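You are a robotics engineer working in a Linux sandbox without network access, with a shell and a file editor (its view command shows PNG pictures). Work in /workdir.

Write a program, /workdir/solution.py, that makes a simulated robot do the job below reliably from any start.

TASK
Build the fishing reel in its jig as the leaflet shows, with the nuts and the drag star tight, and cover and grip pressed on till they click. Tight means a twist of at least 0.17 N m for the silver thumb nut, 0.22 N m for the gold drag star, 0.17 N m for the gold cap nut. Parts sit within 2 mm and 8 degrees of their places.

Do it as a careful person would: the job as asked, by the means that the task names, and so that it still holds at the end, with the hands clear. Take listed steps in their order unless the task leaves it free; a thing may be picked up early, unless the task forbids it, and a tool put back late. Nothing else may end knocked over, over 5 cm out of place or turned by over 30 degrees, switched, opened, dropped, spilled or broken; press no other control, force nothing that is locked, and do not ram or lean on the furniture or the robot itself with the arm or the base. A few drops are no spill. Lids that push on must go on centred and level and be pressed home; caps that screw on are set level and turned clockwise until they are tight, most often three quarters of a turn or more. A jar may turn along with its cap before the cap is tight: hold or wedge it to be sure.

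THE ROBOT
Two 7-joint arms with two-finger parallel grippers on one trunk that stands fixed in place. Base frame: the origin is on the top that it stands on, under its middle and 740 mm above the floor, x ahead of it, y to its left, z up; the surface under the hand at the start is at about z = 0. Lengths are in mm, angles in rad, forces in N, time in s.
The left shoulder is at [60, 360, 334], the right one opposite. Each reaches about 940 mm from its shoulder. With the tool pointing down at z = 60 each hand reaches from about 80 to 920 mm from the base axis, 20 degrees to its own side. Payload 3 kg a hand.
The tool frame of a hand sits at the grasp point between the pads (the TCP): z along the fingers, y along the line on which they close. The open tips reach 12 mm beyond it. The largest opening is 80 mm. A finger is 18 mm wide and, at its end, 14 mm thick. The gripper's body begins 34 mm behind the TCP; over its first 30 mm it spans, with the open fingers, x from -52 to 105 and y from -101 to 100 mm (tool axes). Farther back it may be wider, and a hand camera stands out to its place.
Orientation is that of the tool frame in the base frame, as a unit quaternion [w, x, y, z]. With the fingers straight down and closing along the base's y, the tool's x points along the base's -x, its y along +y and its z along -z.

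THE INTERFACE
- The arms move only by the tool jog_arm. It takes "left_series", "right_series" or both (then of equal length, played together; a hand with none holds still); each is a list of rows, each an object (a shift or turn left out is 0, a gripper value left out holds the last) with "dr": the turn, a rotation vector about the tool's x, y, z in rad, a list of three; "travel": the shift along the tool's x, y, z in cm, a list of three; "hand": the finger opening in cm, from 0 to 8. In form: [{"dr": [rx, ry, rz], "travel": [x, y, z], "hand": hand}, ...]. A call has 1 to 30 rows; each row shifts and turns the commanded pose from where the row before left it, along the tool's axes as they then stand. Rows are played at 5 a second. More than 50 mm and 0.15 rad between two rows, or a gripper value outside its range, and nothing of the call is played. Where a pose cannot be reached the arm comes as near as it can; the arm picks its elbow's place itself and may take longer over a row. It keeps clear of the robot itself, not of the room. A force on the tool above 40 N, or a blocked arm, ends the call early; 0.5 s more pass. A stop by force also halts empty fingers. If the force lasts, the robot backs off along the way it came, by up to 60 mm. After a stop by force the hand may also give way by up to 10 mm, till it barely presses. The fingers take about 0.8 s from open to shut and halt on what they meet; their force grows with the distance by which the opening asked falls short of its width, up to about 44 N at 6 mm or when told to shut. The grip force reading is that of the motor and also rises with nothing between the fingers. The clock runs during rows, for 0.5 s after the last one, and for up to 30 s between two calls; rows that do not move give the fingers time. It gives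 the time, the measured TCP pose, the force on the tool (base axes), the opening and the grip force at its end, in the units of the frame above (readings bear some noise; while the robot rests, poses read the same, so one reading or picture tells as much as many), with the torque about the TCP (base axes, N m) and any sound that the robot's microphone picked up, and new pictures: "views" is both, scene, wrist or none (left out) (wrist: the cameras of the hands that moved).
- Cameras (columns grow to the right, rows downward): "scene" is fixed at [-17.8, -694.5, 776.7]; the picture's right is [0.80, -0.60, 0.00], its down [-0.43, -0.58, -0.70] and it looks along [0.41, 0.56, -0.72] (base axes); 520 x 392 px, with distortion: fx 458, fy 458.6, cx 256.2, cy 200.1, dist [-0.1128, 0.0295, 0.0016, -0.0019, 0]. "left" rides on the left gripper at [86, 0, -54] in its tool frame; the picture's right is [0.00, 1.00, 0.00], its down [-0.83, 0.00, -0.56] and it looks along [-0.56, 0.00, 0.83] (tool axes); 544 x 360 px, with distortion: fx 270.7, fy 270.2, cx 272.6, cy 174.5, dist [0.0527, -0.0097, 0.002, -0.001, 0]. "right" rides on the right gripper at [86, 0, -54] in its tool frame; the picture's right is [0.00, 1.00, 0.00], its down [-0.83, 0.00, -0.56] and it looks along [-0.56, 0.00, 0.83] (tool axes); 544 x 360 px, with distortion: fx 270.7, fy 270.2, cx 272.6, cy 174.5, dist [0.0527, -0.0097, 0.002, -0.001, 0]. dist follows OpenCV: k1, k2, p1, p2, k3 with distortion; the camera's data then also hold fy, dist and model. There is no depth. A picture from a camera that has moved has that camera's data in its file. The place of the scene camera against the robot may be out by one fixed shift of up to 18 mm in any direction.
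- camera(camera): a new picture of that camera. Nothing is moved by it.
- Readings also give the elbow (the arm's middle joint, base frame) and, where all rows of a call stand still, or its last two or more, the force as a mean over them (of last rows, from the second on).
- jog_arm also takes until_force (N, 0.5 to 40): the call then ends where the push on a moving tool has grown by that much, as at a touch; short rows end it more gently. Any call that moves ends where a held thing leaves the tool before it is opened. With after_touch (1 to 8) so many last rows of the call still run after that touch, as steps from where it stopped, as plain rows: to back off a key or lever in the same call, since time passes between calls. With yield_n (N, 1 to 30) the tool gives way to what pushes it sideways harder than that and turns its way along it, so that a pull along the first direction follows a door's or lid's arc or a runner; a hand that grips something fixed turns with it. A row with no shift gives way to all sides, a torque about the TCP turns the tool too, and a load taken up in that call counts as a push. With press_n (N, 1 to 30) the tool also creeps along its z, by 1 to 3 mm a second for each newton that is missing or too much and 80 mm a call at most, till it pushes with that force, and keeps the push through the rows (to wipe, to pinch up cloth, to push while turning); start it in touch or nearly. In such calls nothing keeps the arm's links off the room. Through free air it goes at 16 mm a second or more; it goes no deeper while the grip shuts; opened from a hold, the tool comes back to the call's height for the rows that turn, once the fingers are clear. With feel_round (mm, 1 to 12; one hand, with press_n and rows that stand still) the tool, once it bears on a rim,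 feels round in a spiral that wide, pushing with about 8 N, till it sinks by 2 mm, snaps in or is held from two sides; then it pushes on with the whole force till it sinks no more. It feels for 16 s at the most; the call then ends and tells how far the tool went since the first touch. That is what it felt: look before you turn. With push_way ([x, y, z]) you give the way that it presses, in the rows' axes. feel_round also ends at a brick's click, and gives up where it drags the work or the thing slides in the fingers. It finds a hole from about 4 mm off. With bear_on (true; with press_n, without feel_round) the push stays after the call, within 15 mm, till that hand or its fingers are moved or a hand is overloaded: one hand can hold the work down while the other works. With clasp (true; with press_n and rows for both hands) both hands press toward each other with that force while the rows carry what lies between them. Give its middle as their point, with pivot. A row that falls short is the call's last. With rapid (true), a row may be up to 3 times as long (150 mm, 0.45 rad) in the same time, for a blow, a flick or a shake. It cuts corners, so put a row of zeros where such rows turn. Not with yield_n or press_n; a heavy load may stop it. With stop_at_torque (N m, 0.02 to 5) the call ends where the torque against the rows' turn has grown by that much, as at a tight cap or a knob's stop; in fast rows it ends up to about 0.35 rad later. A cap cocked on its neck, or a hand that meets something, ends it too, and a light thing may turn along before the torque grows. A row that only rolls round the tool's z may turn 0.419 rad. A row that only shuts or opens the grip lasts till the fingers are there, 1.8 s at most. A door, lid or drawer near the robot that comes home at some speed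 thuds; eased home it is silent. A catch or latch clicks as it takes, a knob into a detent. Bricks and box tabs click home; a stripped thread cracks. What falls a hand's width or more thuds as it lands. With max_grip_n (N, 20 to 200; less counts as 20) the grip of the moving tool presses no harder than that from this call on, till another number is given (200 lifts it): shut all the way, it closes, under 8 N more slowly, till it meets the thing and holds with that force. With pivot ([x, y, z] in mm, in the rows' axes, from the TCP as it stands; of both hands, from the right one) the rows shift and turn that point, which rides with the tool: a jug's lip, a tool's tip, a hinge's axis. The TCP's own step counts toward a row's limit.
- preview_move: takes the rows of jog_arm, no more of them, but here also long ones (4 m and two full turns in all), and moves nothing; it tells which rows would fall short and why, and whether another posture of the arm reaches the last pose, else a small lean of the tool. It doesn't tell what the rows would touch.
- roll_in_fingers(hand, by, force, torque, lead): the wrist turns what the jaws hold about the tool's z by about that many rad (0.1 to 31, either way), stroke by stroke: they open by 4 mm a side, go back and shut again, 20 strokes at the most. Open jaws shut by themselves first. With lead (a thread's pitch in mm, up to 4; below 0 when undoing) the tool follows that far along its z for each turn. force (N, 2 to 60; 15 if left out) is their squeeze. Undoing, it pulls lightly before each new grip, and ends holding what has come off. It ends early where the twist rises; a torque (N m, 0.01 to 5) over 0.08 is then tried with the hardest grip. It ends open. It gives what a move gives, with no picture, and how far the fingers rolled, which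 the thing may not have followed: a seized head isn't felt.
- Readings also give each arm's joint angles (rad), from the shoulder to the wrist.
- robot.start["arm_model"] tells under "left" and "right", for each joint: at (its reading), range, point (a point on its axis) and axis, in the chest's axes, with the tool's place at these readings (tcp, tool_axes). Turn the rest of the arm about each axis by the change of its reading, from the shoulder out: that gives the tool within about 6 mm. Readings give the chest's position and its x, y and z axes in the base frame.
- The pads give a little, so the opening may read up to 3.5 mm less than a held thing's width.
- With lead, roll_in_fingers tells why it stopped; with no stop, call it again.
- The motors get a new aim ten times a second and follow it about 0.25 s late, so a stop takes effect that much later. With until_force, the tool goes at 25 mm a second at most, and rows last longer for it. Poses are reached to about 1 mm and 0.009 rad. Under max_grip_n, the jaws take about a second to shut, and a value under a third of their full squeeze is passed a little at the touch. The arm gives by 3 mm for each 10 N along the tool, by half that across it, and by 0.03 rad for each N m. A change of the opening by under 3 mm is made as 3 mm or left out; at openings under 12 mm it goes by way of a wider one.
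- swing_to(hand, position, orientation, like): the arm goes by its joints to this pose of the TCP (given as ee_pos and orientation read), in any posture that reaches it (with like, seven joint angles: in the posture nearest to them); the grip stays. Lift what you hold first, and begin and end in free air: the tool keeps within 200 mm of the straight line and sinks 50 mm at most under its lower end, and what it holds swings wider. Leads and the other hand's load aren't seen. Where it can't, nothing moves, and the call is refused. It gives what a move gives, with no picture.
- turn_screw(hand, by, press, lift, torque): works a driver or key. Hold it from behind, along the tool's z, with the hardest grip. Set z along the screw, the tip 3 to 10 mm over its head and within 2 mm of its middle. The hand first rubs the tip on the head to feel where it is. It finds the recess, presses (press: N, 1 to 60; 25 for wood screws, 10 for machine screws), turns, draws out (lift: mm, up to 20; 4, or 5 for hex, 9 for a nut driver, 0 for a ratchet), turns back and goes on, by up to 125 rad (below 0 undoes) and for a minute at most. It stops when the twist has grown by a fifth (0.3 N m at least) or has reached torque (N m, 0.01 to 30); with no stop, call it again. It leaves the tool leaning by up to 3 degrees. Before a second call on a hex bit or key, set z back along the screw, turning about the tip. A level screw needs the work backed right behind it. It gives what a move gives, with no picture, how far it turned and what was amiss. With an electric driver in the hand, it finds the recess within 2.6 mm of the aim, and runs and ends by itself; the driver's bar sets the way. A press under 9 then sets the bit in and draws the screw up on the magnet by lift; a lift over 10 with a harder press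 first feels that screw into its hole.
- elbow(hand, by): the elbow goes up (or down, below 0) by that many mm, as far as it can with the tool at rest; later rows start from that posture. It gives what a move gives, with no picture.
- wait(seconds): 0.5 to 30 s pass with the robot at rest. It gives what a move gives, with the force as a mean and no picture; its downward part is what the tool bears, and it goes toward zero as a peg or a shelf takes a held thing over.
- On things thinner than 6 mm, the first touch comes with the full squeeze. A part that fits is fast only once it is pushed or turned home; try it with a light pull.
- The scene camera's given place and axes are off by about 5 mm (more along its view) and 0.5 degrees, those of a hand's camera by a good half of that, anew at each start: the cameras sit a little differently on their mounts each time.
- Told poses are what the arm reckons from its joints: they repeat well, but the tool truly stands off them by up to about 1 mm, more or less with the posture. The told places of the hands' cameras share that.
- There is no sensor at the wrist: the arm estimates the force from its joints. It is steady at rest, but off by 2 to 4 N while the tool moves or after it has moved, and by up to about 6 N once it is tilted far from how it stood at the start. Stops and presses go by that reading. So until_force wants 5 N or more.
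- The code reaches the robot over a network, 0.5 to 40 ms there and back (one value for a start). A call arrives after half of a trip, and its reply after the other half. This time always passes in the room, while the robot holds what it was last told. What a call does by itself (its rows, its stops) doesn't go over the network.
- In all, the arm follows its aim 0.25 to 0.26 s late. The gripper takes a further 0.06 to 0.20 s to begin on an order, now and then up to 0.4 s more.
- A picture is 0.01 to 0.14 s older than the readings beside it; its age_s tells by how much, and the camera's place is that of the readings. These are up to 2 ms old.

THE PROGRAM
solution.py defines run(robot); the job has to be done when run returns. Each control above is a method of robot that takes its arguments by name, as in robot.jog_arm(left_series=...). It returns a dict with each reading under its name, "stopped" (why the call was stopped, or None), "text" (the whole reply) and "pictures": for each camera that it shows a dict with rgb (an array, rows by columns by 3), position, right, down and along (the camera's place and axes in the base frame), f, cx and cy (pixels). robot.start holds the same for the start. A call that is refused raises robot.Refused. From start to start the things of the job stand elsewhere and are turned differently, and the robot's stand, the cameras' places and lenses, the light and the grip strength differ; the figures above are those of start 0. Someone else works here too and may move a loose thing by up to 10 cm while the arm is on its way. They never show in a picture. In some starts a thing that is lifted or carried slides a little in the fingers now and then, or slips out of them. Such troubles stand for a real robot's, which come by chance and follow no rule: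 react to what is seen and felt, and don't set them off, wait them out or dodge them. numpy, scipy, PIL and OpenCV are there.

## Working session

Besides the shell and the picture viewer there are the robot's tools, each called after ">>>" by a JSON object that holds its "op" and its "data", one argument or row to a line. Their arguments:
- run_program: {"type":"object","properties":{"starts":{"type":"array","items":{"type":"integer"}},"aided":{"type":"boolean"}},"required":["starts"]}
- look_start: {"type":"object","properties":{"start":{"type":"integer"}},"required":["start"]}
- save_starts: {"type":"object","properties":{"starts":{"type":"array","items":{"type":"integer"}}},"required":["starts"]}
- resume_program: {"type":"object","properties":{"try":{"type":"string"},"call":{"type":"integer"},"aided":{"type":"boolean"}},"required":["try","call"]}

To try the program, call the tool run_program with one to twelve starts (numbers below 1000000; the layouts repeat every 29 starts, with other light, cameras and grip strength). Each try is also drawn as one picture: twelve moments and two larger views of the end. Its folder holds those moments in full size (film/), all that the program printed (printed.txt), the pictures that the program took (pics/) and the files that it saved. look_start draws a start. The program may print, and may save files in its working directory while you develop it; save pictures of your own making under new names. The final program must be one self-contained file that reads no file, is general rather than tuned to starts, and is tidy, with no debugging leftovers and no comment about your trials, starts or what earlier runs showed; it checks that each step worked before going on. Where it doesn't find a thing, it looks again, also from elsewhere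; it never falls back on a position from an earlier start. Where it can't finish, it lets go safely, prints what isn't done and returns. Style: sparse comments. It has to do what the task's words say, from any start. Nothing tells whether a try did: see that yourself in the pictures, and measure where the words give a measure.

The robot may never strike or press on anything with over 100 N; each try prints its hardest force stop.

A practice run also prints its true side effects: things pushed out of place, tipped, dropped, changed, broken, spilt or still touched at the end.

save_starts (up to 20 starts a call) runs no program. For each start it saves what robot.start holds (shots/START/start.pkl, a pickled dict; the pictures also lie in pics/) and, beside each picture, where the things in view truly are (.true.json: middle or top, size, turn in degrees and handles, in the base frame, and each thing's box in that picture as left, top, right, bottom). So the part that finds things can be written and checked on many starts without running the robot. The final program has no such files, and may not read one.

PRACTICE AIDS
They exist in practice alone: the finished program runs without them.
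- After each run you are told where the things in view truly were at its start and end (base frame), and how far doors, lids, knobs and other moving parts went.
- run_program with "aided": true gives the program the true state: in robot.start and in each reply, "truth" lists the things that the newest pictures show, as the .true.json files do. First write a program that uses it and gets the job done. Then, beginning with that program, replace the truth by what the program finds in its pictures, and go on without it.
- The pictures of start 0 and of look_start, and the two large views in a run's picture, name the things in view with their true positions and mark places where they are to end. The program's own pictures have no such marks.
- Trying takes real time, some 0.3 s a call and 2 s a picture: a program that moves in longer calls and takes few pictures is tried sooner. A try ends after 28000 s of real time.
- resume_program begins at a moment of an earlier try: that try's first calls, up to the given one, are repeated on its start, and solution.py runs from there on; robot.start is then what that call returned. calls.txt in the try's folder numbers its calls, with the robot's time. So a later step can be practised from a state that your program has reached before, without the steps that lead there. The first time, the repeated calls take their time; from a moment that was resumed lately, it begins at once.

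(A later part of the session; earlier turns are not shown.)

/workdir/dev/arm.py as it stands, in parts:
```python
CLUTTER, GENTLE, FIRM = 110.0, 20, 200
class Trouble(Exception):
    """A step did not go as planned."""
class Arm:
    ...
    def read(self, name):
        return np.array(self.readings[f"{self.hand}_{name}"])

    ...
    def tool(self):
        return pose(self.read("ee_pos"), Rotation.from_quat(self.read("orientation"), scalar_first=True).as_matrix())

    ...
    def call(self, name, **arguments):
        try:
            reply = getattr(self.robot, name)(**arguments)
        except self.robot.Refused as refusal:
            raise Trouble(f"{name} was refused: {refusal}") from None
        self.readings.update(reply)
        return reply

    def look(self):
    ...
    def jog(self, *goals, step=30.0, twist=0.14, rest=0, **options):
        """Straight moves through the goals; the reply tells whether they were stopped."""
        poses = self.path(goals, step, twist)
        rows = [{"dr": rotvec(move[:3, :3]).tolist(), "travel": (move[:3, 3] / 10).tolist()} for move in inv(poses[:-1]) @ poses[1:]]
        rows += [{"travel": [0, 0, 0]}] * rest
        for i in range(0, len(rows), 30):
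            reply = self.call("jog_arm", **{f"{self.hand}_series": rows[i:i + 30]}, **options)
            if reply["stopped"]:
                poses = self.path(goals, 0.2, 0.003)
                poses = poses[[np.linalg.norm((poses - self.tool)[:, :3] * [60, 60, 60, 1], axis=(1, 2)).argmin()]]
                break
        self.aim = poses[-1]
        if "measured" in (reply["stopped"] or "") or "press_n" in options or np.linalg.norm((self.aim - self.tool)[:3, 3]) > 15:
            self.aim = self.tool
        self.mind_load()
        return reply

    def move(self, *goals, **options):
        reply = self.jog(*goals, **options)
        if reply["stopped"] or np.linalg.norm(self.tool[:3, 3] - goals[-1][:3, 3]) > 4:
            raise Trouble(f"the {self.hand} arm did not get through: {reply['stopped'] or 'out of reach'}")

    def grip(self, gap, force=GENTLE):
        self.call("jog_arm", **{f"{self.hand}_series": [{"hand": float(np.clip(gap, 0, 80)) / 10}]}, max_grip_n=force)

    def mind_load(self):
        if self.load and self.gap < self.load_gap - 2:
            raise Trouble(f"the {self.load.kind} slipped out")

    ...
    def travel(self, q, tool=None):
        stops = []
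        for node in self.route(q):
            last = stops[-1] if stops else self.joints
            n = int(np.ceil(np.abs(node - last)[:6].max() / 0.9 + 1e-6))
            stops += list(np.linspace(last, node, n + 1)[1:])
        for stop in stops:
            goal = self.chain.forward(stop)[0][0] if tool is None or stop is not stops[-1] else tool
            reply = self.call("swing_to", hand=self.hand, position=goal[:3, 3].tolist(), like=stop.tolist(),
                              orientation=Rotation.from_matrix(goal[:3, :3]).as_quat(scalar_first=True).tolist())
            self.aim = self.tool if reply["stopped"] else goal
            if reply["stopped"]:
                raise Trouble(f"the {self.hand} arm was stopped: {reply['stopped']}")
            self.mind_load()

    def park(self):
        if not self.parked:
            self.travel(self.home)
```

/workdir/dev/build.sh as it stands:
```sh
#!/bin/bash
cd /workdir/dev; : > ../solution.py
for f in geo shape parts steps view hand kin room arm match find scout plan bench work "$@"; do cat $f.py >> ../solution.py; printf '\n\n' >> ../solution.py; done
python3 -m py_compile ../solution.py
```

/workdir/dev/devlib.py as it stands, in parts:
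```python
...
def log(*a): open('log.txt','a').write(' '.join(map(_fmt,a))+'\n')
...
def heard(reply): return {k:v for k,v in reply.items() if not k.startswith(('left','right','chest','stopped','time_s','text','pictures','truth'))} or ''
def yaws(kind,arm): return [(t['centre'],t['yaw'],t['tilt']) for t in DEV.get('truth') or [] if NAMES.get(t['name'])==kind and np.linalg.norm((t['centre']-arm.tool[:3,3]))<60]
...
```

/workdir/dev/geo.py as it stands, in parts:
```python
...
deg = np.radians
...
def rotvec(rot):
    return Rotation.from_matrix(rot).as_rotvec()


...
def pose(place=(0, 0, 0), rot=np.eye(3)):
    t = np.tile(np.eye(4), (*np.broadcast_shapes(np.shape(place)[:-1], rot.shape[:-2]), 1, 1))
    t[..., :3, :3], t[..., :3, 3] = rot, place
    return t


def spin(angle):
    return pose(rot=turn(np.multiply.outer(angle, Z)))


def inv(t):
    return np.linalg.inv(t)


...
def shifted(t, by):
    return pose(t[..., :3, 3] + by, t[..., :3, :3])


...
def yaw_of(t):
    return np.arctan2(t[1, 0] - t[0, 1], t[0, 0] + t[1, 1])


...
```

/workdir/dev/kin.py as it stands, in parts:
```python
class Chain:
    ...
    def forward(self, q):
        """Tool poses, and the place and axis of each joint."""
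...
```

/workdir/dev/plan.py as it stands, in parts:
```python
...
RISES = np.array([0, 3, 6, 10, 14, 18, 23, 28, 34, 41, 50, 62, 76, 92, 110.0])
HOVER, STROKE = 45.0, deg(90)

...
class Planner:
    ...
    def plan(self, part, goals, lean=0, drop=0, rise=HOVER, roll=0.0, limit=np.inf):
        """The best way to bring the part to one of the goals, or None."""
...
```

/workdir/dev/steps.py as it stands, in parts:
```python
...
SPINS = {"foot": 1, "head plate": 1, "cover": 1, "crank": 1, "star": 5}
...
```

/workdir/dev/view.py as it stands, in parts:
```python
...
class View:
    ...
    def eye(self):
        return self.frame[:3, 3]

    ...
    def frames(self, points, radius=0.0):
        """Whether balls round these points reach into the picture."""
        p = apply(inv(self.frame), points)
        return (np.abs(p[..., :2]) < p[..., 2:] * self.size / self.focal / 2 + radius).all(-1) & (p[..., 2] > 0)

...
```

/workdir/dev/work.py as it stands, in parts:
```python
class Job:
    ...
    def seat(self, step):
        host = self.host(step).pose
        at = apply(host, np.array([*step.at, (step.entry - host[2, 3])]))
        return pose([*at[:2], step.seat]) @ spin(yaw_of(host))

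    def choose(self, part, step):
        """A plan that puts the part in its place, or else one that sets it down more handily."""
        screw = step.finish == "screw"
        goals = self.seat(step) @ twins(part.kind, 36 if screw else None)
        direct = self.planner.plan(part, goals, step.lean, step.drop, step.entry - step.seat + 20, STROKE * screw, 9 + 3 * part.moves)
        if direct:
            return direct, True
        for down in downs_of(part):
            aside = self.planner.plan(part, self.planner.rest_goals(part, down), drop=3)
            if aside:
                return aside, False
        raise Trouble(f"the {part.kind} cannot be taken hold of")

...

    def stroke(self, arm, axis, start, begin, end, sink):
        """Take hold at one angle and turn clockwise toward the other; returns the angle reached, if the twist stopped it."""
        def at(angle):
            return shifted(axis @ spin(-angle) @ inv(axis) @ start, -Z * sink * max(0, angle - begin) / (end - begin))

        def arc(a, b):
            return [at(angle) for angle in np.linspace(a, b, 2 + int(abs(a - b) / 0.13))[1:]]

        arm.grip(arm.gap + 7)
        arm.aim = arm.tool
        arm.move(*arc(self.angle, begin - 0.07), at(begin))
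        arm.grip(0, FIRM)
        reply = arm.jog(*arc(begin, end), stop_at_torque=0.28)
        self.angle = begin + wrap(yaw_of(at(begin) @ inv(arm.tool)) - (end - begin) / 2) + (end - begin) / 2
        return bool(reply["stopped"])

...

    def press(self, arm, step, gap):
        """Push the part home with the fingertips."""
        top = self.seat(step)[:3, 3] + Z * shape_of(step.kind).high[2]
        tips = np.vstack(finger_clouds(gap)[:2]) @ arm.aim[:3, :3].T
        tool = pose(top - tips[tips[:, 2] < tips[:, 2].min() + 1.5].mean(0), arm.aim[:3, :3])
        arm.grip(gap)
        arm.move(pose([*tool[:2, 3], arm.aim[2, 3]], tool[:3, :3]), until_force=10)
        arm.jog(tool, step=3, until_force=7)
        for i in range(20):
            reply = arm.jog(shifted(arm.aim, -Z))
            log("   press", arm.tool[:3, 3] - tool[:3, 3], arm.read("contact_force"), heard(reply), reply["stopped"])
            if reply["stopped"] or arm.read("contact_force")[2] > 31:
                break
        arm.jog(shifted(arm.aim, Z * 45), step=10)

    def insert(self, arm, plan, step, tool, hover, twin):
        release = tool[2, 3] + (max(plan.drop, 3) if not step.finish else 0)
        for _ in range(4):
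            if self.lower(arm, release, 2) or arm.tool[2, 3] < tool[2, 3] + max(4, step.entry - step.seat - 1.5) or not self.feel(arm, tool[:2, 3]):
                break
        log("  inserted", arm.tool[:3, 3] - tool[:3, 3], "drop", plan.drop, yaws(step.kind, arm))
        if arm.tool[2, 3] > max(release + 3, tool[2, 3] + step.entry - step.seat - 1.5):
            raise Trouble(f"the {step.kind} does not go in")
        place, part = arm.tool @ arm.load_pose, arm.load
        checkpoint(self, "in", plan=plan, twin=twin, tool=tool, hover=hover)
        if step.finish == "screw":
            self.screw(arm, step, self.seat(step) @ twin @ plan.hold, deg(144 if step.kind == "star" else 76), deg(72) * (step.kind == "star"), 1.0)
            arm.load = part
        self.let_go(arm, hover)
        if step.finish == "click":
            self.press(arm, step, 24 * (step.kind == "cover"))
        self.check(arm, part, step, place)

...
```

```bash
cd /workdir/dev; python3 - <<'E'
import re
s=open('arm.py').read()
s=s.replace('''        rows = [{"dr": rotvec(move[:3, :3]).tolist(), "travel": (move[:3, 3] / 10).tolist()} for move in inv(poses[:-1]) @ poses[1:]]
''','''        frames = poses @ pose(options.get("pivot", (0, 0, 0)))
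        rows = [{"dr": rotvec(move[:3, :3]).tolist(), "travel": (move[:3, 3] / 10).tolist()} for move in inv(frames[:-1]) @ frames[1:]]
''')
a=s.index("        for stop in stops:\n"); b=s.index("    def park(self)")
s=s[:a]+'''        for stop in stops:
            self.swing(self.chain.forward(stop)[0][0] if tool is None or stop is not stops[-1] else tool, stop)

    def swing(self, goal, q):
        reply = self.call("swing_to", hand=self.hand, position=goal[:3, 3].tolist(), like=q.tolist(),
                          orientation=Rotation.from_matrix(goal[:3, :3]).as_quat(scalar_first=True).tolist())
        self.aim = self.tool if reply["stopped"] else goal
        if reply["stopped"]:
            raise Trouble(f"the {self.hand} arm was stopped: {reply['stopped']}")
        self.mind_load()

'''+s[b:]
open('arm.py','w').write(s)
s=open('work.py').read()
a=s.index("    def stroke(self"); b=s.index("    def press(self")
s=s[:a]+'''    def stroke(self, arm, axis, start, q, pitch):
        """Take hold anew and turn clockwise; returns the angle turned, and whether the twist stopped it."""
        arm.grip(arm.gap + 9)
        arm.swing(start, q)
        log("    back", arm.tool[:3, 3] - start[:3, 3], np.degrees(rotvec(arm.tool[:3, :3] @ start[:3, :3].T)), arm.joints, arm.readings["time_s"])
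        arm.grip(0, FIRM)
        arc = [shifted(axis @ spin(-a) @ inv(axis) @ start, -Z * a * (pitch / 2 / np.pi + 0.2)) for a in np.linspace(0, STROKE, 11)[1:]]
        reply = arm.jog(*arc, stop_at_torque=0.28, pivot=((inv(start) @ axis)[:3, 3] * [1, 1, 0]).tolist())
        log("    end", arm.tool[:3, 3] - arc[-1][:3, 3], arm.joints, arm.read("torque"), heard(reply))
        return yaw_of(start @ inv(arm.tool)), bool(reply["stopped"])

    def screw(self, arm, step, tool, pitch):
        axis, start, q = self.seat(step), shifted(tool, Z * (arm.tool[2, 3] - tool[2, 3])), arm.joints
        arm.load, total, quick = None, 0.0, 0
        while total < 9 * 2 * np.pi and quick < 3:
            begin = (total + 0.1) % STROKE - 0.1 if step.kind in SPINS else 0.0
            begin -= STROKE * (step.kind == "star")
            grasp = shifted(axis @ spin(-begin) @ inv(axis) @ start, -Z * min(pitch * total / 2 / np.pi, start[2, 3] - tool[2, 3]))
            turned, stopped = self.stroke(arm, axis, grasp, q + np.eye(7)[6] * begin, pitch)
            total, quick = total + turned, (quick + 1) * (stopped and turned < 0.22)
            arm.look()
            log("   stroke", np.degrees(begin), np.degrees(turned), stopped, total / 2 / np.pi, arm.gap, arm.read("contact_force"), arm.tool[2, 3] - tool[2, 3], yaws(step.kind, arm))

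'''+s[b:]
s=s.replace('''self.screw(arm, step, self.seat(step) @ twin @ plan.hold, deg(144 if step.kind == "star" else 76), deg(72) * (step.kind == "star"), 1.0)''','''self.screw(arm, step, self.seat(step) @ twin @ plan.hold, 1.25 if step.kind == "star" else 1.0)''')
s=s.replace("STROKE * screw, 9","(2 if part.kind in SPINS else 1.2) * STROKE * screw, 9")
open('work.py','w').write(s)
s=open('plan.py').read().replace("45.0, deg(90)","45.0, deg(72)"); open('plan.py','w').write(s)
E
./build.sh devlib exp; grep -n "entry\|plan " ../runs/025_start2/log.txt | cut -c1-200; tail -5 ../runs/025_start2/calls.txt | cut -c1-200
```

```text
3:plan cover (425.60 -4.94 12.44) 0.00 False 1.00 left drop 0.00 hold (0.00 0.00 17.50) lean 0.00 cpu 41.37
9:plan cover (150.62 -104.60 12.47) 0.00 True 4.27 left drop 0.00 hold (0.00 0.00 31.00) lean 30.00 cpu 9.77
18:== call 1621 entry 14 t 2297.30 real 1461.71
34:plan star (288.40 -415.67 16.98) 0.00 True 2.88 right drop 0.00 hold (7.00 0.00 13.00) lean 0.00 cpu 1.05
43:== call 1675 entry 15 t 2373.10 real 1615.94
1752 2539.0 s camera
1753 2540.8 s jog_arm
1754 2543.7 s jog_arm
1755 2544.6 s jog_arm
1756 2546.8 s jog_arm
```

>>> {"op": "resume_program", "data": {
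  "try": "024_start2",
  "call": 1575,
  "aided": true
}}

```text
start 2: the program ran to its end; ended at 3133 s after 619 calls; force stops 0; side effects: none; picture: runs/026_start2/film.png
truly, at the start (base frame, mm): brass spool bush middle [233.0, 311.0, 8.0], turned -142.0 degrees; green braid spool middle [503.0, 306.0, 46.0], turned -27.0 degrees; reel foot middle [352.0, 301.0, 23.0], turned 59.0 degrees; frame pillar middle [290.0, 242.0, 42.0], turned -89.0 degrees; frame pillar middle [291.0, 187.0, 42.0], turned -89.0 degrees; reel head plate middle [409.0, 152.0, 48.0], turned -89.0 degrees; steel pinion middle [146.0, -110.0, 6.0], turned 53.0 degrees; brass main gear middle [510.0, -441.0, 5.0], turned 46.0 degrees; black drag washer middle [350.0, -140.0, 19.0], turned -90.0 degrees; steel drag washer middle [350.0, -210.0, 20.0], turned -90.0 degrees; black drag washer middle [350.0, -280.0, 19.0], turned -90.0 degrees; flanged drag sleeve middle [185.0, -312.0, 9.0], turned 101.0 degrees; crank arm middle [433.0, -104.0, 25.0], turned -133.0 degrees; silver thumb nut middle [220.0, 126.0, 7.0], turned -68.0 degrees; silver thumb nut middle [332.0, 407.0, 17.0], turned 109.0 degrees; black gear cover middle [426.0, -5.0, 13.0], turned -144.0 degrees
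truly, at the end (base frame, mm): green braid spool middle [286.0, 0.0, 70.0], turned 151.0 degrees; reel foot middle [330.0, 0.0, 60.0], turned 91.0 degrees; frame pillar middle [271.0, 42.0, 60.0], turned 23.0 degrees; frame pillar middle [270.0, -41.0, 60.0], turned -15.0 degrees; reel head plate middle [285.0, 0.0, 129.0], turned -90.0 degrees; flanged drag sleeve middle [260.0, 1.0, 128.0], turned 36.0 degrees; crank arm middle [283.0, -1.0, 166.0], turned -93.0 degrees; silver thumb nut middle [271.0, 41.0, 109.0], turned 60.0 degrees; silver thumb nut middle [271.0, -41.0, 109.0], turned -89.0 degrees; black gear cover middle [267.0, 0.0, 114.0], turned -90.0 degrees; gold drag star middle [261.0, -2.0, 143.0], turned -64.0 degrees; gold cap nut middle [260.0, 0.0, 166.0], turned -39.0 degrees; black crank grip middle [322.0, -3.0, 175.0], turned -100.0 degrees; reel tail plate middle [286.0, 0.0, 62.0], turned -90.0 degrees; leaflet middle [589.0, 0.0, 133.0], turned -90.0 degrees; parts board middle [362.0, 249.0, 17.0], turned -89.0 degrees
```

```bash
cd /workdir/runs/026_start2; grep -v "^    back\|^    end\|stroke" log.txt | cut -c1-220 | tail -95
```

```text
   press (-0.20 0.07 1.14) (2.20 0.70 3.70)  None
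   press (-0.10 -0.03 1.04) (1.40 1.40 6.60)  None
   press (-0.00 -0.13 0.94) (0.60 2.20 9.90)  None
   press (0.40 -0.43 0.74) (0.50 2.80 12.10)  None
   press (0.20 -0.53 0.74) (1.30 3.10 12.80)  None
   press (-0.40 -0.03 -0.06) (-0.80 4.30 16.00) {'heard': 'snap'} None
   press (-0.40 -0.23 -0.16) (-1.70 4.70 19.00)  None
   press (-0.40 -0.23 -0.26) (-2.70 5.60 22.30)  None
   press (-0.30 -0.23 -0.26) (-3.60 6.70 25.40)  None
   press (-0.30 -0.23 -0.36) (-4.50 6.50 28.10)  None
   press (-0.30 -0.23 -0.36) (-5.10 8.50 31.90)  None
  check (-0.16 -0.46 -0.16) (0.49 -0.04 0.24) (0.71 1.13) 0.47 best -1 (((-18.02 1.39 113.87) (43.00 58.00 25.00)))
== call 1649 step 15 t 2331.60 real 276.25
plan star (288.81 -417.91 16.66) 0.00 True 3.16 right drop 0.00 hold (7.00 0.00 14.50) lean 0.00 cpu 0.88
pick star shift (0.41 -0.80 0.45) tilt 0.00 q (0.74 1.00) (0.17 0.32 0.27 0.36)
  gap 51.10 52 19.40 (-0.12 -0.24 -0.14) (1.30 -0.60 0.70) None
  in hand (((-0.01 0.17 -0.18) -0.04) ((-0.74 0.19 0.30) -0.24)) (0.70 0.72) gap 51.10
  in hand (((0.26 -0.06 -0.28) 0.46) ((-1.02 0.06 0.79) -0.97)) (0.76 0.73) gap 51.10
   px 0.33
  host head plate (-0.01 -0.26 0.35) (-0.00 -0.03 0.10) (0.36 0.37)
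  in hand (((0.04 -0.13 0.15) 0.84) ((-0.20 -0.05 0.47) -0.41)) (0.76 0.71) gap 51.10
   px 0.69
== call 1680 entry 15 t 2375.80 real 324.15
   lower 9.76 (-2.20 0.40 0.80) stopped in row 8 (right hand): the force on the tool changed 
  inserted (-0.37 0.13 9.76) drop 0.00 (((261.00 1.00 151.00) -36.00 0))
== call 1682 in 15 t 2379.00 real 341.33
  check (-0.02 0.02 -2.61) (0.14 -0.55 0.09) (0.01 1.74) 0.14 best -3 (((-24.02 -2.61 142.87) (50.00 52.00 12.00)))
== call 1869 step 16 t 2662.80 real 1790.46
plan crank (432.98 -103.61 25.27) 0.00 True 1.88 right drop 0.00 hold (17.00 -0.00 15.50) lean 15.00 cpu 2.02
pick crank shift (0.16 -0.42 0.76) tilt 0.00 q (0.87 1.93) (0.38 0.45 0.39 0.57 0.60)
  gap 17.00 18 19.70 (-0.45 -0.14 -0.14) (0.40 -2.00 0.90) None
  in hand (((-0.26 0.02 0.11) -0.37) ((-0.32 0.03 0.02) 0.13)) (0.91 0.93) gap 17.00
  in hand (((-0.06 0.09 0.36) 0.36) ((-0.12 0.09 0.44) 0.35)) (0.78 0.79) gap 17.00
   px 0.90
  host head plate (-0.16 -0.85 -0.07) (-0.00 -0.00 1.03) (0.30 0.51)
  in hand (((0.24 -0.12 0.45) -0.47) ((0.29 -0.12 0.41) -0.45)) (0.81 0.81) gap 17.00
   px 1.43
== call 1895 entry 16 t 2698.20 real 1833.45
   lower 5.08 (-0.20 -1.10 -0.50) stopped in row 6 (right hand): the force on the tool changed 
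   lower 0.48 (-0.30 -0.60 0.00)  
  inserted (0.36 -0.25 3.48) drop 0.00 (((284.00 0.00 167.00) -91.00 1))
== call 1898 in 16 t 2702.10 real 1855.03
  check (-0.16 -0.23 -1.62) (0.27 0.71 0.20) (0.36 2.00) 0.16 best -2 (((0.98 -2.61 163.87) (18.00 95.00 30.00)))
== call 1905 step 17 t 2710.50 real 1867.09
plan cap (320.52 -91.03 7.93) 0.00 False 2.57 left drop 3.00 hold (-3.00 0.00 15.50) lean -15.00 cpu 28.05
pick cap shift (-0.17 -0.35 0.70) tilt 0.00 q (0.55 2.00) (0.34 0.36 0.33 0.34 0.37)
  gap 24.10 24.80 18.10 (-0.14 -0.03 0.17) (1.70 0.40 1.60) None
  in hand (((0.13 -0.06 0.40) -0.91) ((-3.86 -0.01 2.56) 0.08)) (0.61 0.53) gap 24.10
  in hand (((-0.12 0.20 0.32) 0.28) ((-2.37 0.16 1.98) -0.51)) (0.83 0.70) gap 24.10
   px 0.86
plan cap (389.79 210.90 17.06) 0.00 True 1.65 left drop 0.00 hold (0.00 0.00 15.50) lean 0.00 cpu 0.87
pick cap shift (-0.17 -0.01 0.02) tilt 0.00 q (0.77 2.00) (0.36 0.39 0.39 0.32)
  gap 23.70 24.80 18.10 (-0.02 0.54 -0.41) (2.30 0.00 1.50) None
  in hand (((0.22 0.05 -0.74) 0.51) ((-0.24 0.03 -0.45) -0.02)) (0.79 0.76) gap 23.70
  in hand (((-0.15 0.14 0.18) 0.75) ((-2.74 0.06 1.94) -1.08)) (0.86 0.90) gap 23.70
   px 0.96
  host head plate (0.54 0.06 0.09) (-0.00 0.01 -0.15) (0.41 0.31)
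  in hand (((-0.14 0.14 0.34) 0.50) ((-2.13 0.09 1.68) -0.94)) (0.86 0.88) gap 23.70
   px 0.82
== call 1964 entry 17 t 2821.30 real 2013.57
   lower 6.78 (3.60 0.60 3.40) stopped in row 8 (left hand): the force on the tool changed  
  inserted (0.11 -0.47 6.78) drop 0.00 (((260.00 0.00 172.00) -33.00 0))
== call 1966 in 17 t 2824.50 real 2036.36
  check (0.05 -0.63 0.72) (-0.96 0.68 0.16) (0.72 2.00) 0.42 best 1 (((-25.02 -0.61 165.87) (25.00 25.00 14.00)))
== call 2138 step 18 t 3069.30 real 3294.85
plan grip (360.59 -334.76 25.93) 0.00 True 1.06 left drop 0.00 hold (0.00 0.00 20.50) lean 0.00 cpu 1.65
pick grip shift (-0.90 0.20 0.05) tilt 0.00 q (0.57 2.00) (0.34 0.20 0.28 0.34)
  gap 27.00 26.80 19.50 (0.35 0.13 -0.11) (3.40 1.10 1.90) None
  in hand (((0.21 0.19 -0.95) -2.81) ((0.71 0.20 -1.15) -3.58)) (0.55 0.54) gap 27.00
  in hand (((-0.43 0.10 0.32) -0.23) ((-1.28 0.04 0.52) 3.34)) (0.69 0.83) gap 27.00
   px 1.60
  host crank (-0.18 0.06 0.46) (0.00 -0.00 -1.24) (0.39 0.26)
  in hand (((-0.55 0.03 0.17) -0.50) ((-1.52 0.01 0.44) 3.28)) (0.70 0.86) gap 27.00
   px 1.70
== call 2165 entry 18 t 3102.10 real 3336.34
   lower 1.69 (3.10 -0.30 7.70)  
  inserted (0.36 -0.63 1.69) drop 0.00 (((322.00 -2.00 176.00) -100.00 0))
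== call 2167 in 18 t 3106.30 real 3360.26
   press (0.13 -0.42 2.30) (2.80 0.20 4.10)  None
   press (-0.27 -0.62 2.20) (4.10 0.30 6.20)  None
   press (0.03 -0.92 2.10) (2.40 0.90 8.50)  None
   press (0.33 -0.82 2.10) (1.80 0.10 10.70)  None
   press (0.33 -0.82 2.00) (0.90 0.50 13.20)  None
   press (0.23 -0.82 2.00) (2.50 1.00 15.00)  None
   press (0.33 -0.92 1.90) (0.00 1.70 17.70)  None
   press (0.23 -0.92 1.90) (1.60 2.30 19.80)  None
   press (0.23 -0.52 0.90) (-0.90 3.90 20.40) {'heard': 'snap'} None
   press (0.23 -0.52 0.80) (-1.40 3.70 22.40)  None
   press (0.13 -0.52 0.80) (0.50 4.40 24.50)  None
   press (0.33 -0.72 0.80) (-1.80 5.00 26.80)  None
   press (0.23 -0.62 0.80) (-0.50 6.30 28.90)  None
   press (0.43 -1.02 0.80) (-1.40 6.50 30.90)  None
   press (0.53 -0.92 0.90) (-1.40 7.30 33.10)  None
  check (0.69 -0.71 0.77) (0.51 -0.10 0.14) (0.60 2.00) 0.42 best 2 (((36.98 -3.61 174.87) (28.00 28.00 32.00)))
== call 2193 step 19 t 3133.00 real 3483.40
```

View /workdir/runs/026_start2/film.png

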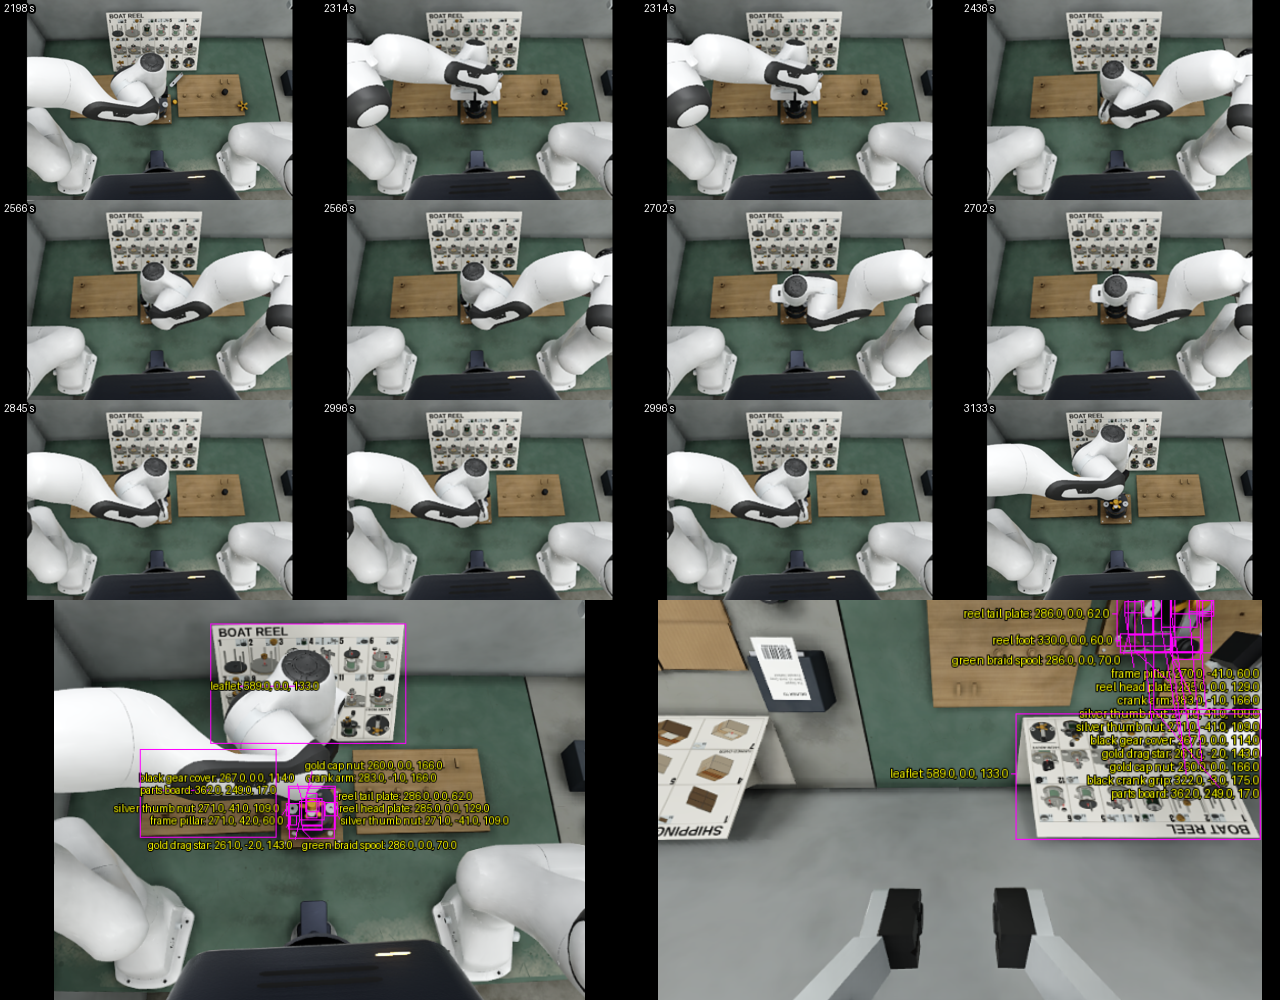

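```bash
cd /workdir/runs/026_start2; grep "^    back\|^    end\|stroke" log.txt | cut -c1-200 | sed -n '1,6p;88,117p;185,210p'; grep -h "^== call" ../02[2-5]_start2/log.txt | cut -c1-70 | head -40; ls -l --time-style=full-iso pics | awk '{print $7,$9}' | sed -n '60,75p'
```

```text
    back (0.01 0.20 -0.30) (0.23 -0.11 0.06) (1.09 -0.09 -0.01 2.69 0.00 0.53 -2.06) 2382.80
    end (-0.32 -0.16 -0.10) (1.00 -0.07 0.08 2.67 0.01 0.53 -0.81) (-0.09 -0.05 -0.29) 
   stroke -72.00 72.07 False 0.20 50.30 (-2.10 -1.70 1.30) 9.30 (((259.00 0.00 150.00) -109.00 0))
    back (-0.19 0.29 0.05) (-0.00 -0.23 0.02) (1.04 -0.09 0.04 2.69 0.00 0.53 -2.06) 2390.70
    end (-0.33 0.24 0.15) (0.96 -0.06 0.13 2.66 0.01 0.54 -0.81) (-0.16 0.03 -0.14) 
   stroke -71.93 72.16 False 0.40 50.30 (-1.10 -0.60 2.50) 9.30 (((258.00 2.00 150.00) 179.00 0))
    back (-0.28 -0.25 0.28) (0.10 -0.12 -0.00) (0.88 -0.07 0.21 2.69 0.03 0.51 -1.91) 2613.40
    end (-3.64 -2.23 0.28) (0.84 -0.05 0.25 2.68 0.02 0.52 -1.20) (0.06 -0.03 -0.07) 
   stroke -62.55 40.40 True 5.54 50.30 (-0.40 -1.80 0.20) 2.90 (((258.00 3.00 144.00) 127.00 0))
    back (-0.17 -0.65 -0.18) (0.01 -0.26 0.00) (1.05 -0.05 0.03 2.68 -0.01 0.52 -1.19) 2619.80
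    end (-0.18 -0.65 0.22) (0.98 -0.04 0.09 2.66 0.01 0.52 0.04) (-0.24 0.02 -0.13) 
   stroke -22.15 72.05 False 5.74 50.30 (-2.20 -2.30 2.50) 2.70 (((261.00 3.00 143.00) 55.00 0))
    back (-0.37 0.24 -0.23) (-0.01 0.26 -0.06) (1.00 -0.05 0.08 2.67 0.01 0.52 -1.20) 2627.70
    end (-0.08 -0.15 -0.03) (0.93 -0.04 0.13 2.66 0.02 0.52 0.03) (-0.32 -0.11 -0.11) 
   stroke -22.10 71.74 False 5.94 50.30 (-1.40 1.00 -0.30) 2.20 (((262.00 1.00 143.00) -17.00 0))
    back (-0.15 0.16 -0.38) (0.21 -0.10 -0.10) (0.96 -0.05 0.12 2.68 0.01 0.51 -1.20) 2636.20
    end (-4.75 0.73 0.22) (0.93 -0.04 0.15 2.67 0.01 0.51 -0.70) (-0.09 -0.15 -0.12) 
   stroke -22.36 29.13 True 6.02 50.30 (-2.40 -0.60 -0.20) 2.20 (((261.00 0.00 143.00) -47.00 0))
    back (0.16 0.28 -0.18) (0.24 0.10 -0.05) (0.96 -0.06 0.12 2.69 0.02 0.51 -1.96) 2642.80
    end (-5.42 -5.57 0.32) (0.96 -0.06 0.13 2.69 0.02 0.51 -1.89) (-0.19 0.03 -0.16) 
   stroke -65.23 4.07 True 6.03 50.30 (-0.30 -1.80 0.70) 2.20 (((261.00 0.00 143.00) -51.00 0))
    back (0.09 -0.01 -0.26) (0.24 0.09 0.00) (0.96 -0.06 0.13 2.69 0.02 0.51 -1.89) 2647.40
    end (-5.51 -4.65 0.14) (0.94 -0.06 0.14 2.69 0.02 0.51 -1.74) (-0.21 0.03 -0.51) 
   stroke -61.17 8.44 True 6.05 50.30 (0.00 -2.00 1.00) 2.00 (((261.00 0.00 143.00) -59.00 0))
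    back (0.22 0.09 -0.53) (0.02 0.11 0.00) (0.94 -0.06 0.14 2.69 0.02 0.51 -1.74) 2652.10
    end (-6.54 -5.30 0.07) (0.94 -0.06 0.15 2.69 0.02 0.52 -1.68) (-0.20 0.05 -0.31) 
   stroke -52.72 3.26 True 6.06 50.30 (-0.10 -4.20 2.50) 1.90 (((261.00 -2.00 143.00) -65.00 0))
    back (0.13 -0.44 0.00) (-0.00 -0.23 -0.08) (1.06 -0.14 0.01 2.68 -0.01 0.60 1.05) 2827.10
    end (-0.37 -0.14 0.25) (1.13 -0.14 -0.07 2.68 -0.02 0.60 -0.20) (-0.21 0.43 -0.03) 
   stroke 0.00 72.01 False 0.20 23.70 (3.00 1.80 0.10) 7.00 (((260.00 1.00 171.00) -105.00 0))
    back (-0.07 -0.04 -0.20) (0.23 -0.00 -0.08) (0.99 -0.14 0.07 2.68 0.01 0.60 1.04) 2834.30
    end (-0.37 -0.34 0.05) (1.07 -0.14 -0.01 2.68 -0.01 0.60 -0.21) (-0.03 0.40 0.11) 
   stroke 0.00 72.35 False 0.40 23.70 (4.10 0.90 1.50) 6.60 (((260.00 1.00 171.00) -178.00 0))
    back (0.03 -0.34 -0.30) (0.11 -0.12 -0.08) (1.02 -0.13 0.04 2.68 0.01 0.60 1.04) 2841.50
    end (-0.47 -0.24 -0.05) (1.19 -0.14 -0.13 2.68 -0.03 0.59 -0.19) (0.16 0.45 0.14) 
   stroke 0.00 72.26 False 0.60 23.70 (4.10 -0.30 1.50) 6.30 (((260.00 1.00 171.00) 111.00 0))
    end (-0.57 -0.24 0.26) (1.09 -0.13 -0.03 2.69 -0.01 0.58 -0.20) (-0.10 0.23 0.18) 
   stroke 0.00 71.94 False 5.21 23.70 (2.60 -2.20 2.90) 2.00 (((260.00 1.00 167.00) -109.00 0))
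    back (-0.07 0.26 -0.29) (-0.12 -0.23 0.04) (1.05 -0.12 0.01 2.69 0.00 0.58 1.04) 3020.70
    end (-0.57 -0.24 0.16) (1.12 -0.12 -0.05 2.69 -0.01 0.58 -0.20) (0.23 0.12 0.04) 
   stroke 0.00 72.10 False 5.41 23.30 (0.80 -5.10 0.60) 1.70 (((260.00 1.00 166.00) 179.00 0))
    back (0.13 0.06 -0.29) (-0.11 0.00 0.04) (0.99 -0.12 0.07 2.68 0.02 0.58 1.03) 3027.40
    end (-0.37 -0.44 -0.04) (1.06 -0.12 0.01 2.68 0.00 0.58 -0.21) (-0.03 0.51 -0.03) 
   stroke 0.00 71.94 False 5.61 24.10 (3.90 -1.50 0.00) 1.30 (((260.00 1.00 166.00) 107.00 0))
    back (0.13 0.06 -0.49) (0.11 -0.23 0.04) (1.03 -0.12 0.04 2.68 0.00 0.58 1.04) 3034.30
    end (-0.57 -0.44 -0.34) (1.09 -0.12 -0.03 2.68 -0.01 0.58 -0.21) (0.19 0.24 -0.01) 
   stroke 0.00 72.10 False 5.81 23.70 (3.30 -1.30 -1.40) 0.80 (((260.00 1.00 166.00) 34.00 0))
    back (0.03 0.06 -0.49) (0.12 0.23 0.27) (0.97 -0.12 0.10 2.68 0.02 0.58 1.03) 3042.80
    end (-0.27 0.06 -0.14) (1.13 -0.12 -0.07 2.68 -0.02 0.58 -0.19) (-0.16 0.33 0.19) 
   stroke 0.00 71.69 False 6.01 23.70 (2.40 4.00 2.10) 0.80 (((260.00 1.00 166.00) -38.00 0))
    back (-0.37 0.06 -0.49) (0.34 -0.12 0.38) (1.00 -0.12 0.07 2.68 0.01 0.58 1.05) 3050.20
    end (0.63 -0.04 -0.24) (1.01 -0.12 0.06 2.68 0.01 0.58 0.86) (-0.05 0.29 -0.09) 
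   stroke 0.00 9.71 True 6.04 23.70 (2.30 -1.30 0.00) 0.50 (((260.00 1.00 166.00) -42.00 0))
    back (-0.17 -0.34 -0.06) (0.00 0.00 0.15) (0.99 -0.12 0.07 2.68 0.02 0.58 1.03) 3054.20
    end (-0.17 -0.34 0.89) (1.10 -0.12 -0.04 2.68 -0.01 0.58 0.85) (-0.05 0.48 -0.08) 
   stroke 0.00 11.45 True 6.07 23.30 (4.10 0.40 1.20) 1.60 (((260.00 1.00 166.00) -42.00 0))
    back (-0.07 -0.24 0.37) (-0.00 -0.11 0.27) (1.08 -0.12 -0.02 2.68 -0.01 0.58 1.05) 3058.40
    end (-0.07 -0.34 0.72) (1.08 -0.12 -0.01 2.68 -0.00 0.58 0.98) (0.04 0.37 -0.26) 
   stroke 0.00 3.75 True 6.08 23.70 (3.10 -2.60 0.90) 1.40 (((260.00 0.00 166.00) -39.00 0))
== call 1094 step 7 t 1455.50 real 791.27
== call 1130 entry 7 t 1505.80 real 846.55
== call 1134 in 7 t 1510.90 real 868.99
== call 1134 in 7 t 1513.20 real 80.65
== call 1134 in 7 t 1513.40 real 26.16
== call 1322 step 8 t 1804.90 real 816.11
== call 1381 entry 8 t 1901.10 real 918.90
== call 1382 in 8 t 1903.50 real 924.75
== call 1390 step 9 t 1916.50 real 938.75
== call 1418 entry 9 t 1974.50 real 1014.92
== call 1419 in 9 t 1978.90 real 1023.01
== call 1428 step 10 t 1991.80 real 1034.29
== call 1455 entry 10 t 2027.80 real 1080.48
== call 1456 in 10 t 2032.00 real 1088.28
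== call 1464 step 11 t 2044.40 real 1100.30
== call 1490 entry 11 t 2078.30 real 1145.94
== call 1491 in 11 t 2082.70 real 1154.91
== call 1499 step 12 t 2095.20 real 1168.33
== call 1524 entry 12 t 2125.70 real 1209.74
== call 1525 in 12 t 2129.60 real 1216.87
== call 1533 step 13 t 2142.40 real 1230.00
== call 1565 entry 13 t 2183.20 real 1277.53
== call 1566 in 13 t 2187.20 real 1284.14
== call 1575 step 14 t 2200.00 real 1298.52
== call 1576 step 14 t 2202.40 real 1304.96
== call 1621 entry 14 t 2297.30 real 1461.71
== call 1623 in 14 t 2301.00 real 1479.12
== call 1645 step 15 t 2328.50 real 1572.58
== call 1675 entry 15 t 2373.10 real 1615.94
== call 1677 in 15 t 2376.20 real 1628.00
00:00:00.000000000 1791_right.json
00:00:00.000000000 1791_right.png
00:00:00.000000000 1797_right.json
00:00:00.000000000 1797_right.png
00:00:00.000000000 1802_right.json
00:00:00.000000000 1802_right.png
00:00:00.000000000 1807_right.json
00:00:00.000000000 1807_right.png
00:00:00.000000000 1812_right.json
00:00:00.000000000 1812_right.png
00:00:00.000000000 1817_right.json
00:00:00.000000000 1817_right.png
00:00:00.000000000 1822_right.json
00:00:00.000000000 1822_right.png
00:00:00.000000000 1827_right.json
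00:00:00.000000000 1827_right.png
```

```bash
cd /workdir/runs; ls -l --time-style=full-iso 025_start2/*.pkl 025_start2/*.txt | awk '{print $7,$9}'; cat 026_start2/printed.txt | tail -3; sed -n '95,110p' 026_start2/trace.txt | cut -c1-170; nproc; uptime; ps aux --sort=-%cpu | head -5 | cut -c1-150
```

```text
00:00:00.000000000 025_start2/calls.txt
21:33:06.911174334 025_start2/log.txt
20:51:42.072110736 025_start2/printed.txt
21:17:54.583135854 025_start2/shots_14_228.pkl
21:33:06.915176923 025_start2/shots_15_243.pkl
21:13:27.801381225 025_start2/state_1576.pkl
21:16:04.555428274 025_start2/state_1621.pkl
21:16:21.964174106 025_start2/state_1623.pkl
21:17:55.422668043 025_start2/state_1645.pkl
21:18:38.781696116 025_start2/state_1675.pkl
21:18:50.843010732 025_start2/state_1677.pkl
21:33:06.910255929 025_start2/trace.txt
1694 2399.6 right swing_to {'position': '(252.69 2.23 160.40)', 'like': '(1.05 -0.06 0.03 2.67 -0.00 0.54 -2.06)'} -> (252.80 2.40 160.30) q (1.00 -0.08 0.08 2.69 0.01 0.
1695 2401.0 right jog_arm {'right_series': 1, 'max_grip_n': '200'} -> (252.80 2.30 160.20) q (1.00 -0.08 0.08 2.69 0.01 0.53 -2.06) F (1.60 0.30 -0.50) gap 50.3  
1696 2404.8 right jog_arm {'right_series': 10, 'stop_at_torque': '0.28', 'pivot': '(7.00 -0.00 0.00)'} -> (257.30 8.70 159.80) q (0.92 -0.06 0.17 2.67 0.01 0.54 -0.81) F 
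1698 2405.7 right jog_arm {'right_series': 1, 'max_grip_n': '20'} -> (257.20 8.70 159.70) q (0.92 -0.06 0.17 2.67 0.01 0.54 -0.81) F (-0.30 -1.10 1.00) gap 59.6  
1699 2408.1 right swing_to {'position': '(252.69 2.21 160.15)', 'like': '(1.05 -0.06 0.03 2.67 -0.00 0.54 -2.06)'} -> (252.40 2.20 160.10) q (0.97 -0.09 0.12 2.69 0.02 0.
1700 2409.5 right jog_arm {'right_series': 1, 'max_grip_n': '200'} -> (252.40 2.40 160.10) q (0.97 -0.09 0.12 2.69 0.02 0.53 -2.07) F (0.50 -0.30 0.30) gap 50.3  
1701 2412.8 right jog_arm {'right_series': 10, 'stop_at_torque': '0.28', 'pivot': '(7.00 -0.00 0.00)'} -> (257.50 9.00 160.00) q (0.88 -0.07 0.20 2.67 0.02 0.53 -0.81) F 
1703 2414.2 right jog_arm {'right_series': 1, 'max_grip_n': '20'} -> (257.50 8.90 158.90) q (0.88 -0.06 0.20 2.67 0.02 0.53 -0.82) F (0.10 -0.60 -1.20) gap 59.6  
1704 2416.6 right swing_to {'position': '(252.69 2.24 159.90)', 'like': '(1.05 -0.06 0.03 2.67 -0.00 0.54 -2.06)'} -> (252.60 1.80 159.70) q (0.94 -0.08 0.15 2.69 0.04 0.
1705 2418.0 right jog_arm {'right_series': 1, 'max_grip_n': '200'} -> (252.60 2.10 159.70) q (0.94 -0.08 0.15 2.69 0.03 0.53 -2.08) F (-0.20 0.60 -0.40) gap 50.3  
1706 2420.6 right jog_arm {'right_series': 10, 'stop_at_torque': '0.28', 'pivot': '(7.00 -0.00 0.00)'} -> (257.20 8.60 159.50) q (0.85 -0.06 0.23 2.67 0.03 0.53 -0.82) F 
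1708 2421.9 right jog_arm {'right_series': 1, 'max_grip_n': '20'} -> (257.10 8.50 159.40) q (0.85 -0.07 0.23 2.67 0.03 0.53 -0.81) F (-1.70 -0.60 -0.90) gap 59.6  
1709 2424.3 right swing_to {'position': '(252.69 2.26 159.65)', 'like': '(1.05 -0.06 0.03 2.67 -0.00 0.54 -2.05)'} -> (252.50 1.90 159.60) q (1.03 -0.08 0.05 2.69 0.01 0.
1710 2425.7 right jog_arm {'right_series': 1, 'max_grip_n': '200'} -> (252.60 2.10 159.70) q (1.03 -0.08 0.05 2.69 0.01 0.53 -2.06) F (-1.00 -0.80 -2.30) gap 50.3  
1711 2428.4 right jog_arm {'right_series': 10, 'stop_at_torque': '0.28', 'pivot': '(7.00 -0.00 0.00)'} -> (254.20 6.80 159.50) q (0.98 -0.07 0.10 2.68 0.01 0.53 -1.31) F 
1713 2429.9 right jog_arm {'right_series': 1, 'max_grip_n': '20'} -> (254.20 6.70 159.50) q (0.98 -0.07 0.10 2.68 0.01 0.53 -1.31) F (-1.00 -1.00 0.00) gap 59.6  
2
 22:44:07 up 12:01,  0 users,  load average: 0.00, 0.00, 0.00
USER       PID %CPU %MEM    VSZ   RSS TTY      STAT START   TIME COMMAND
root      3264  0.2  0.0      0     0 ?        I    20:51   0:14 [kdamond.0]
root         1  0.1  0.3  64964 13148 ?        S<Ll 10:42   1:13 /process_api --firecracker-init --addr 0.0.0.0:2024 --max-ws-buffer-size 32768 --bloc
root      3269  0.0  0.0      0     0 ?        I    21:33   0:00 [kworker/0:1-virtio_vsock]
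```

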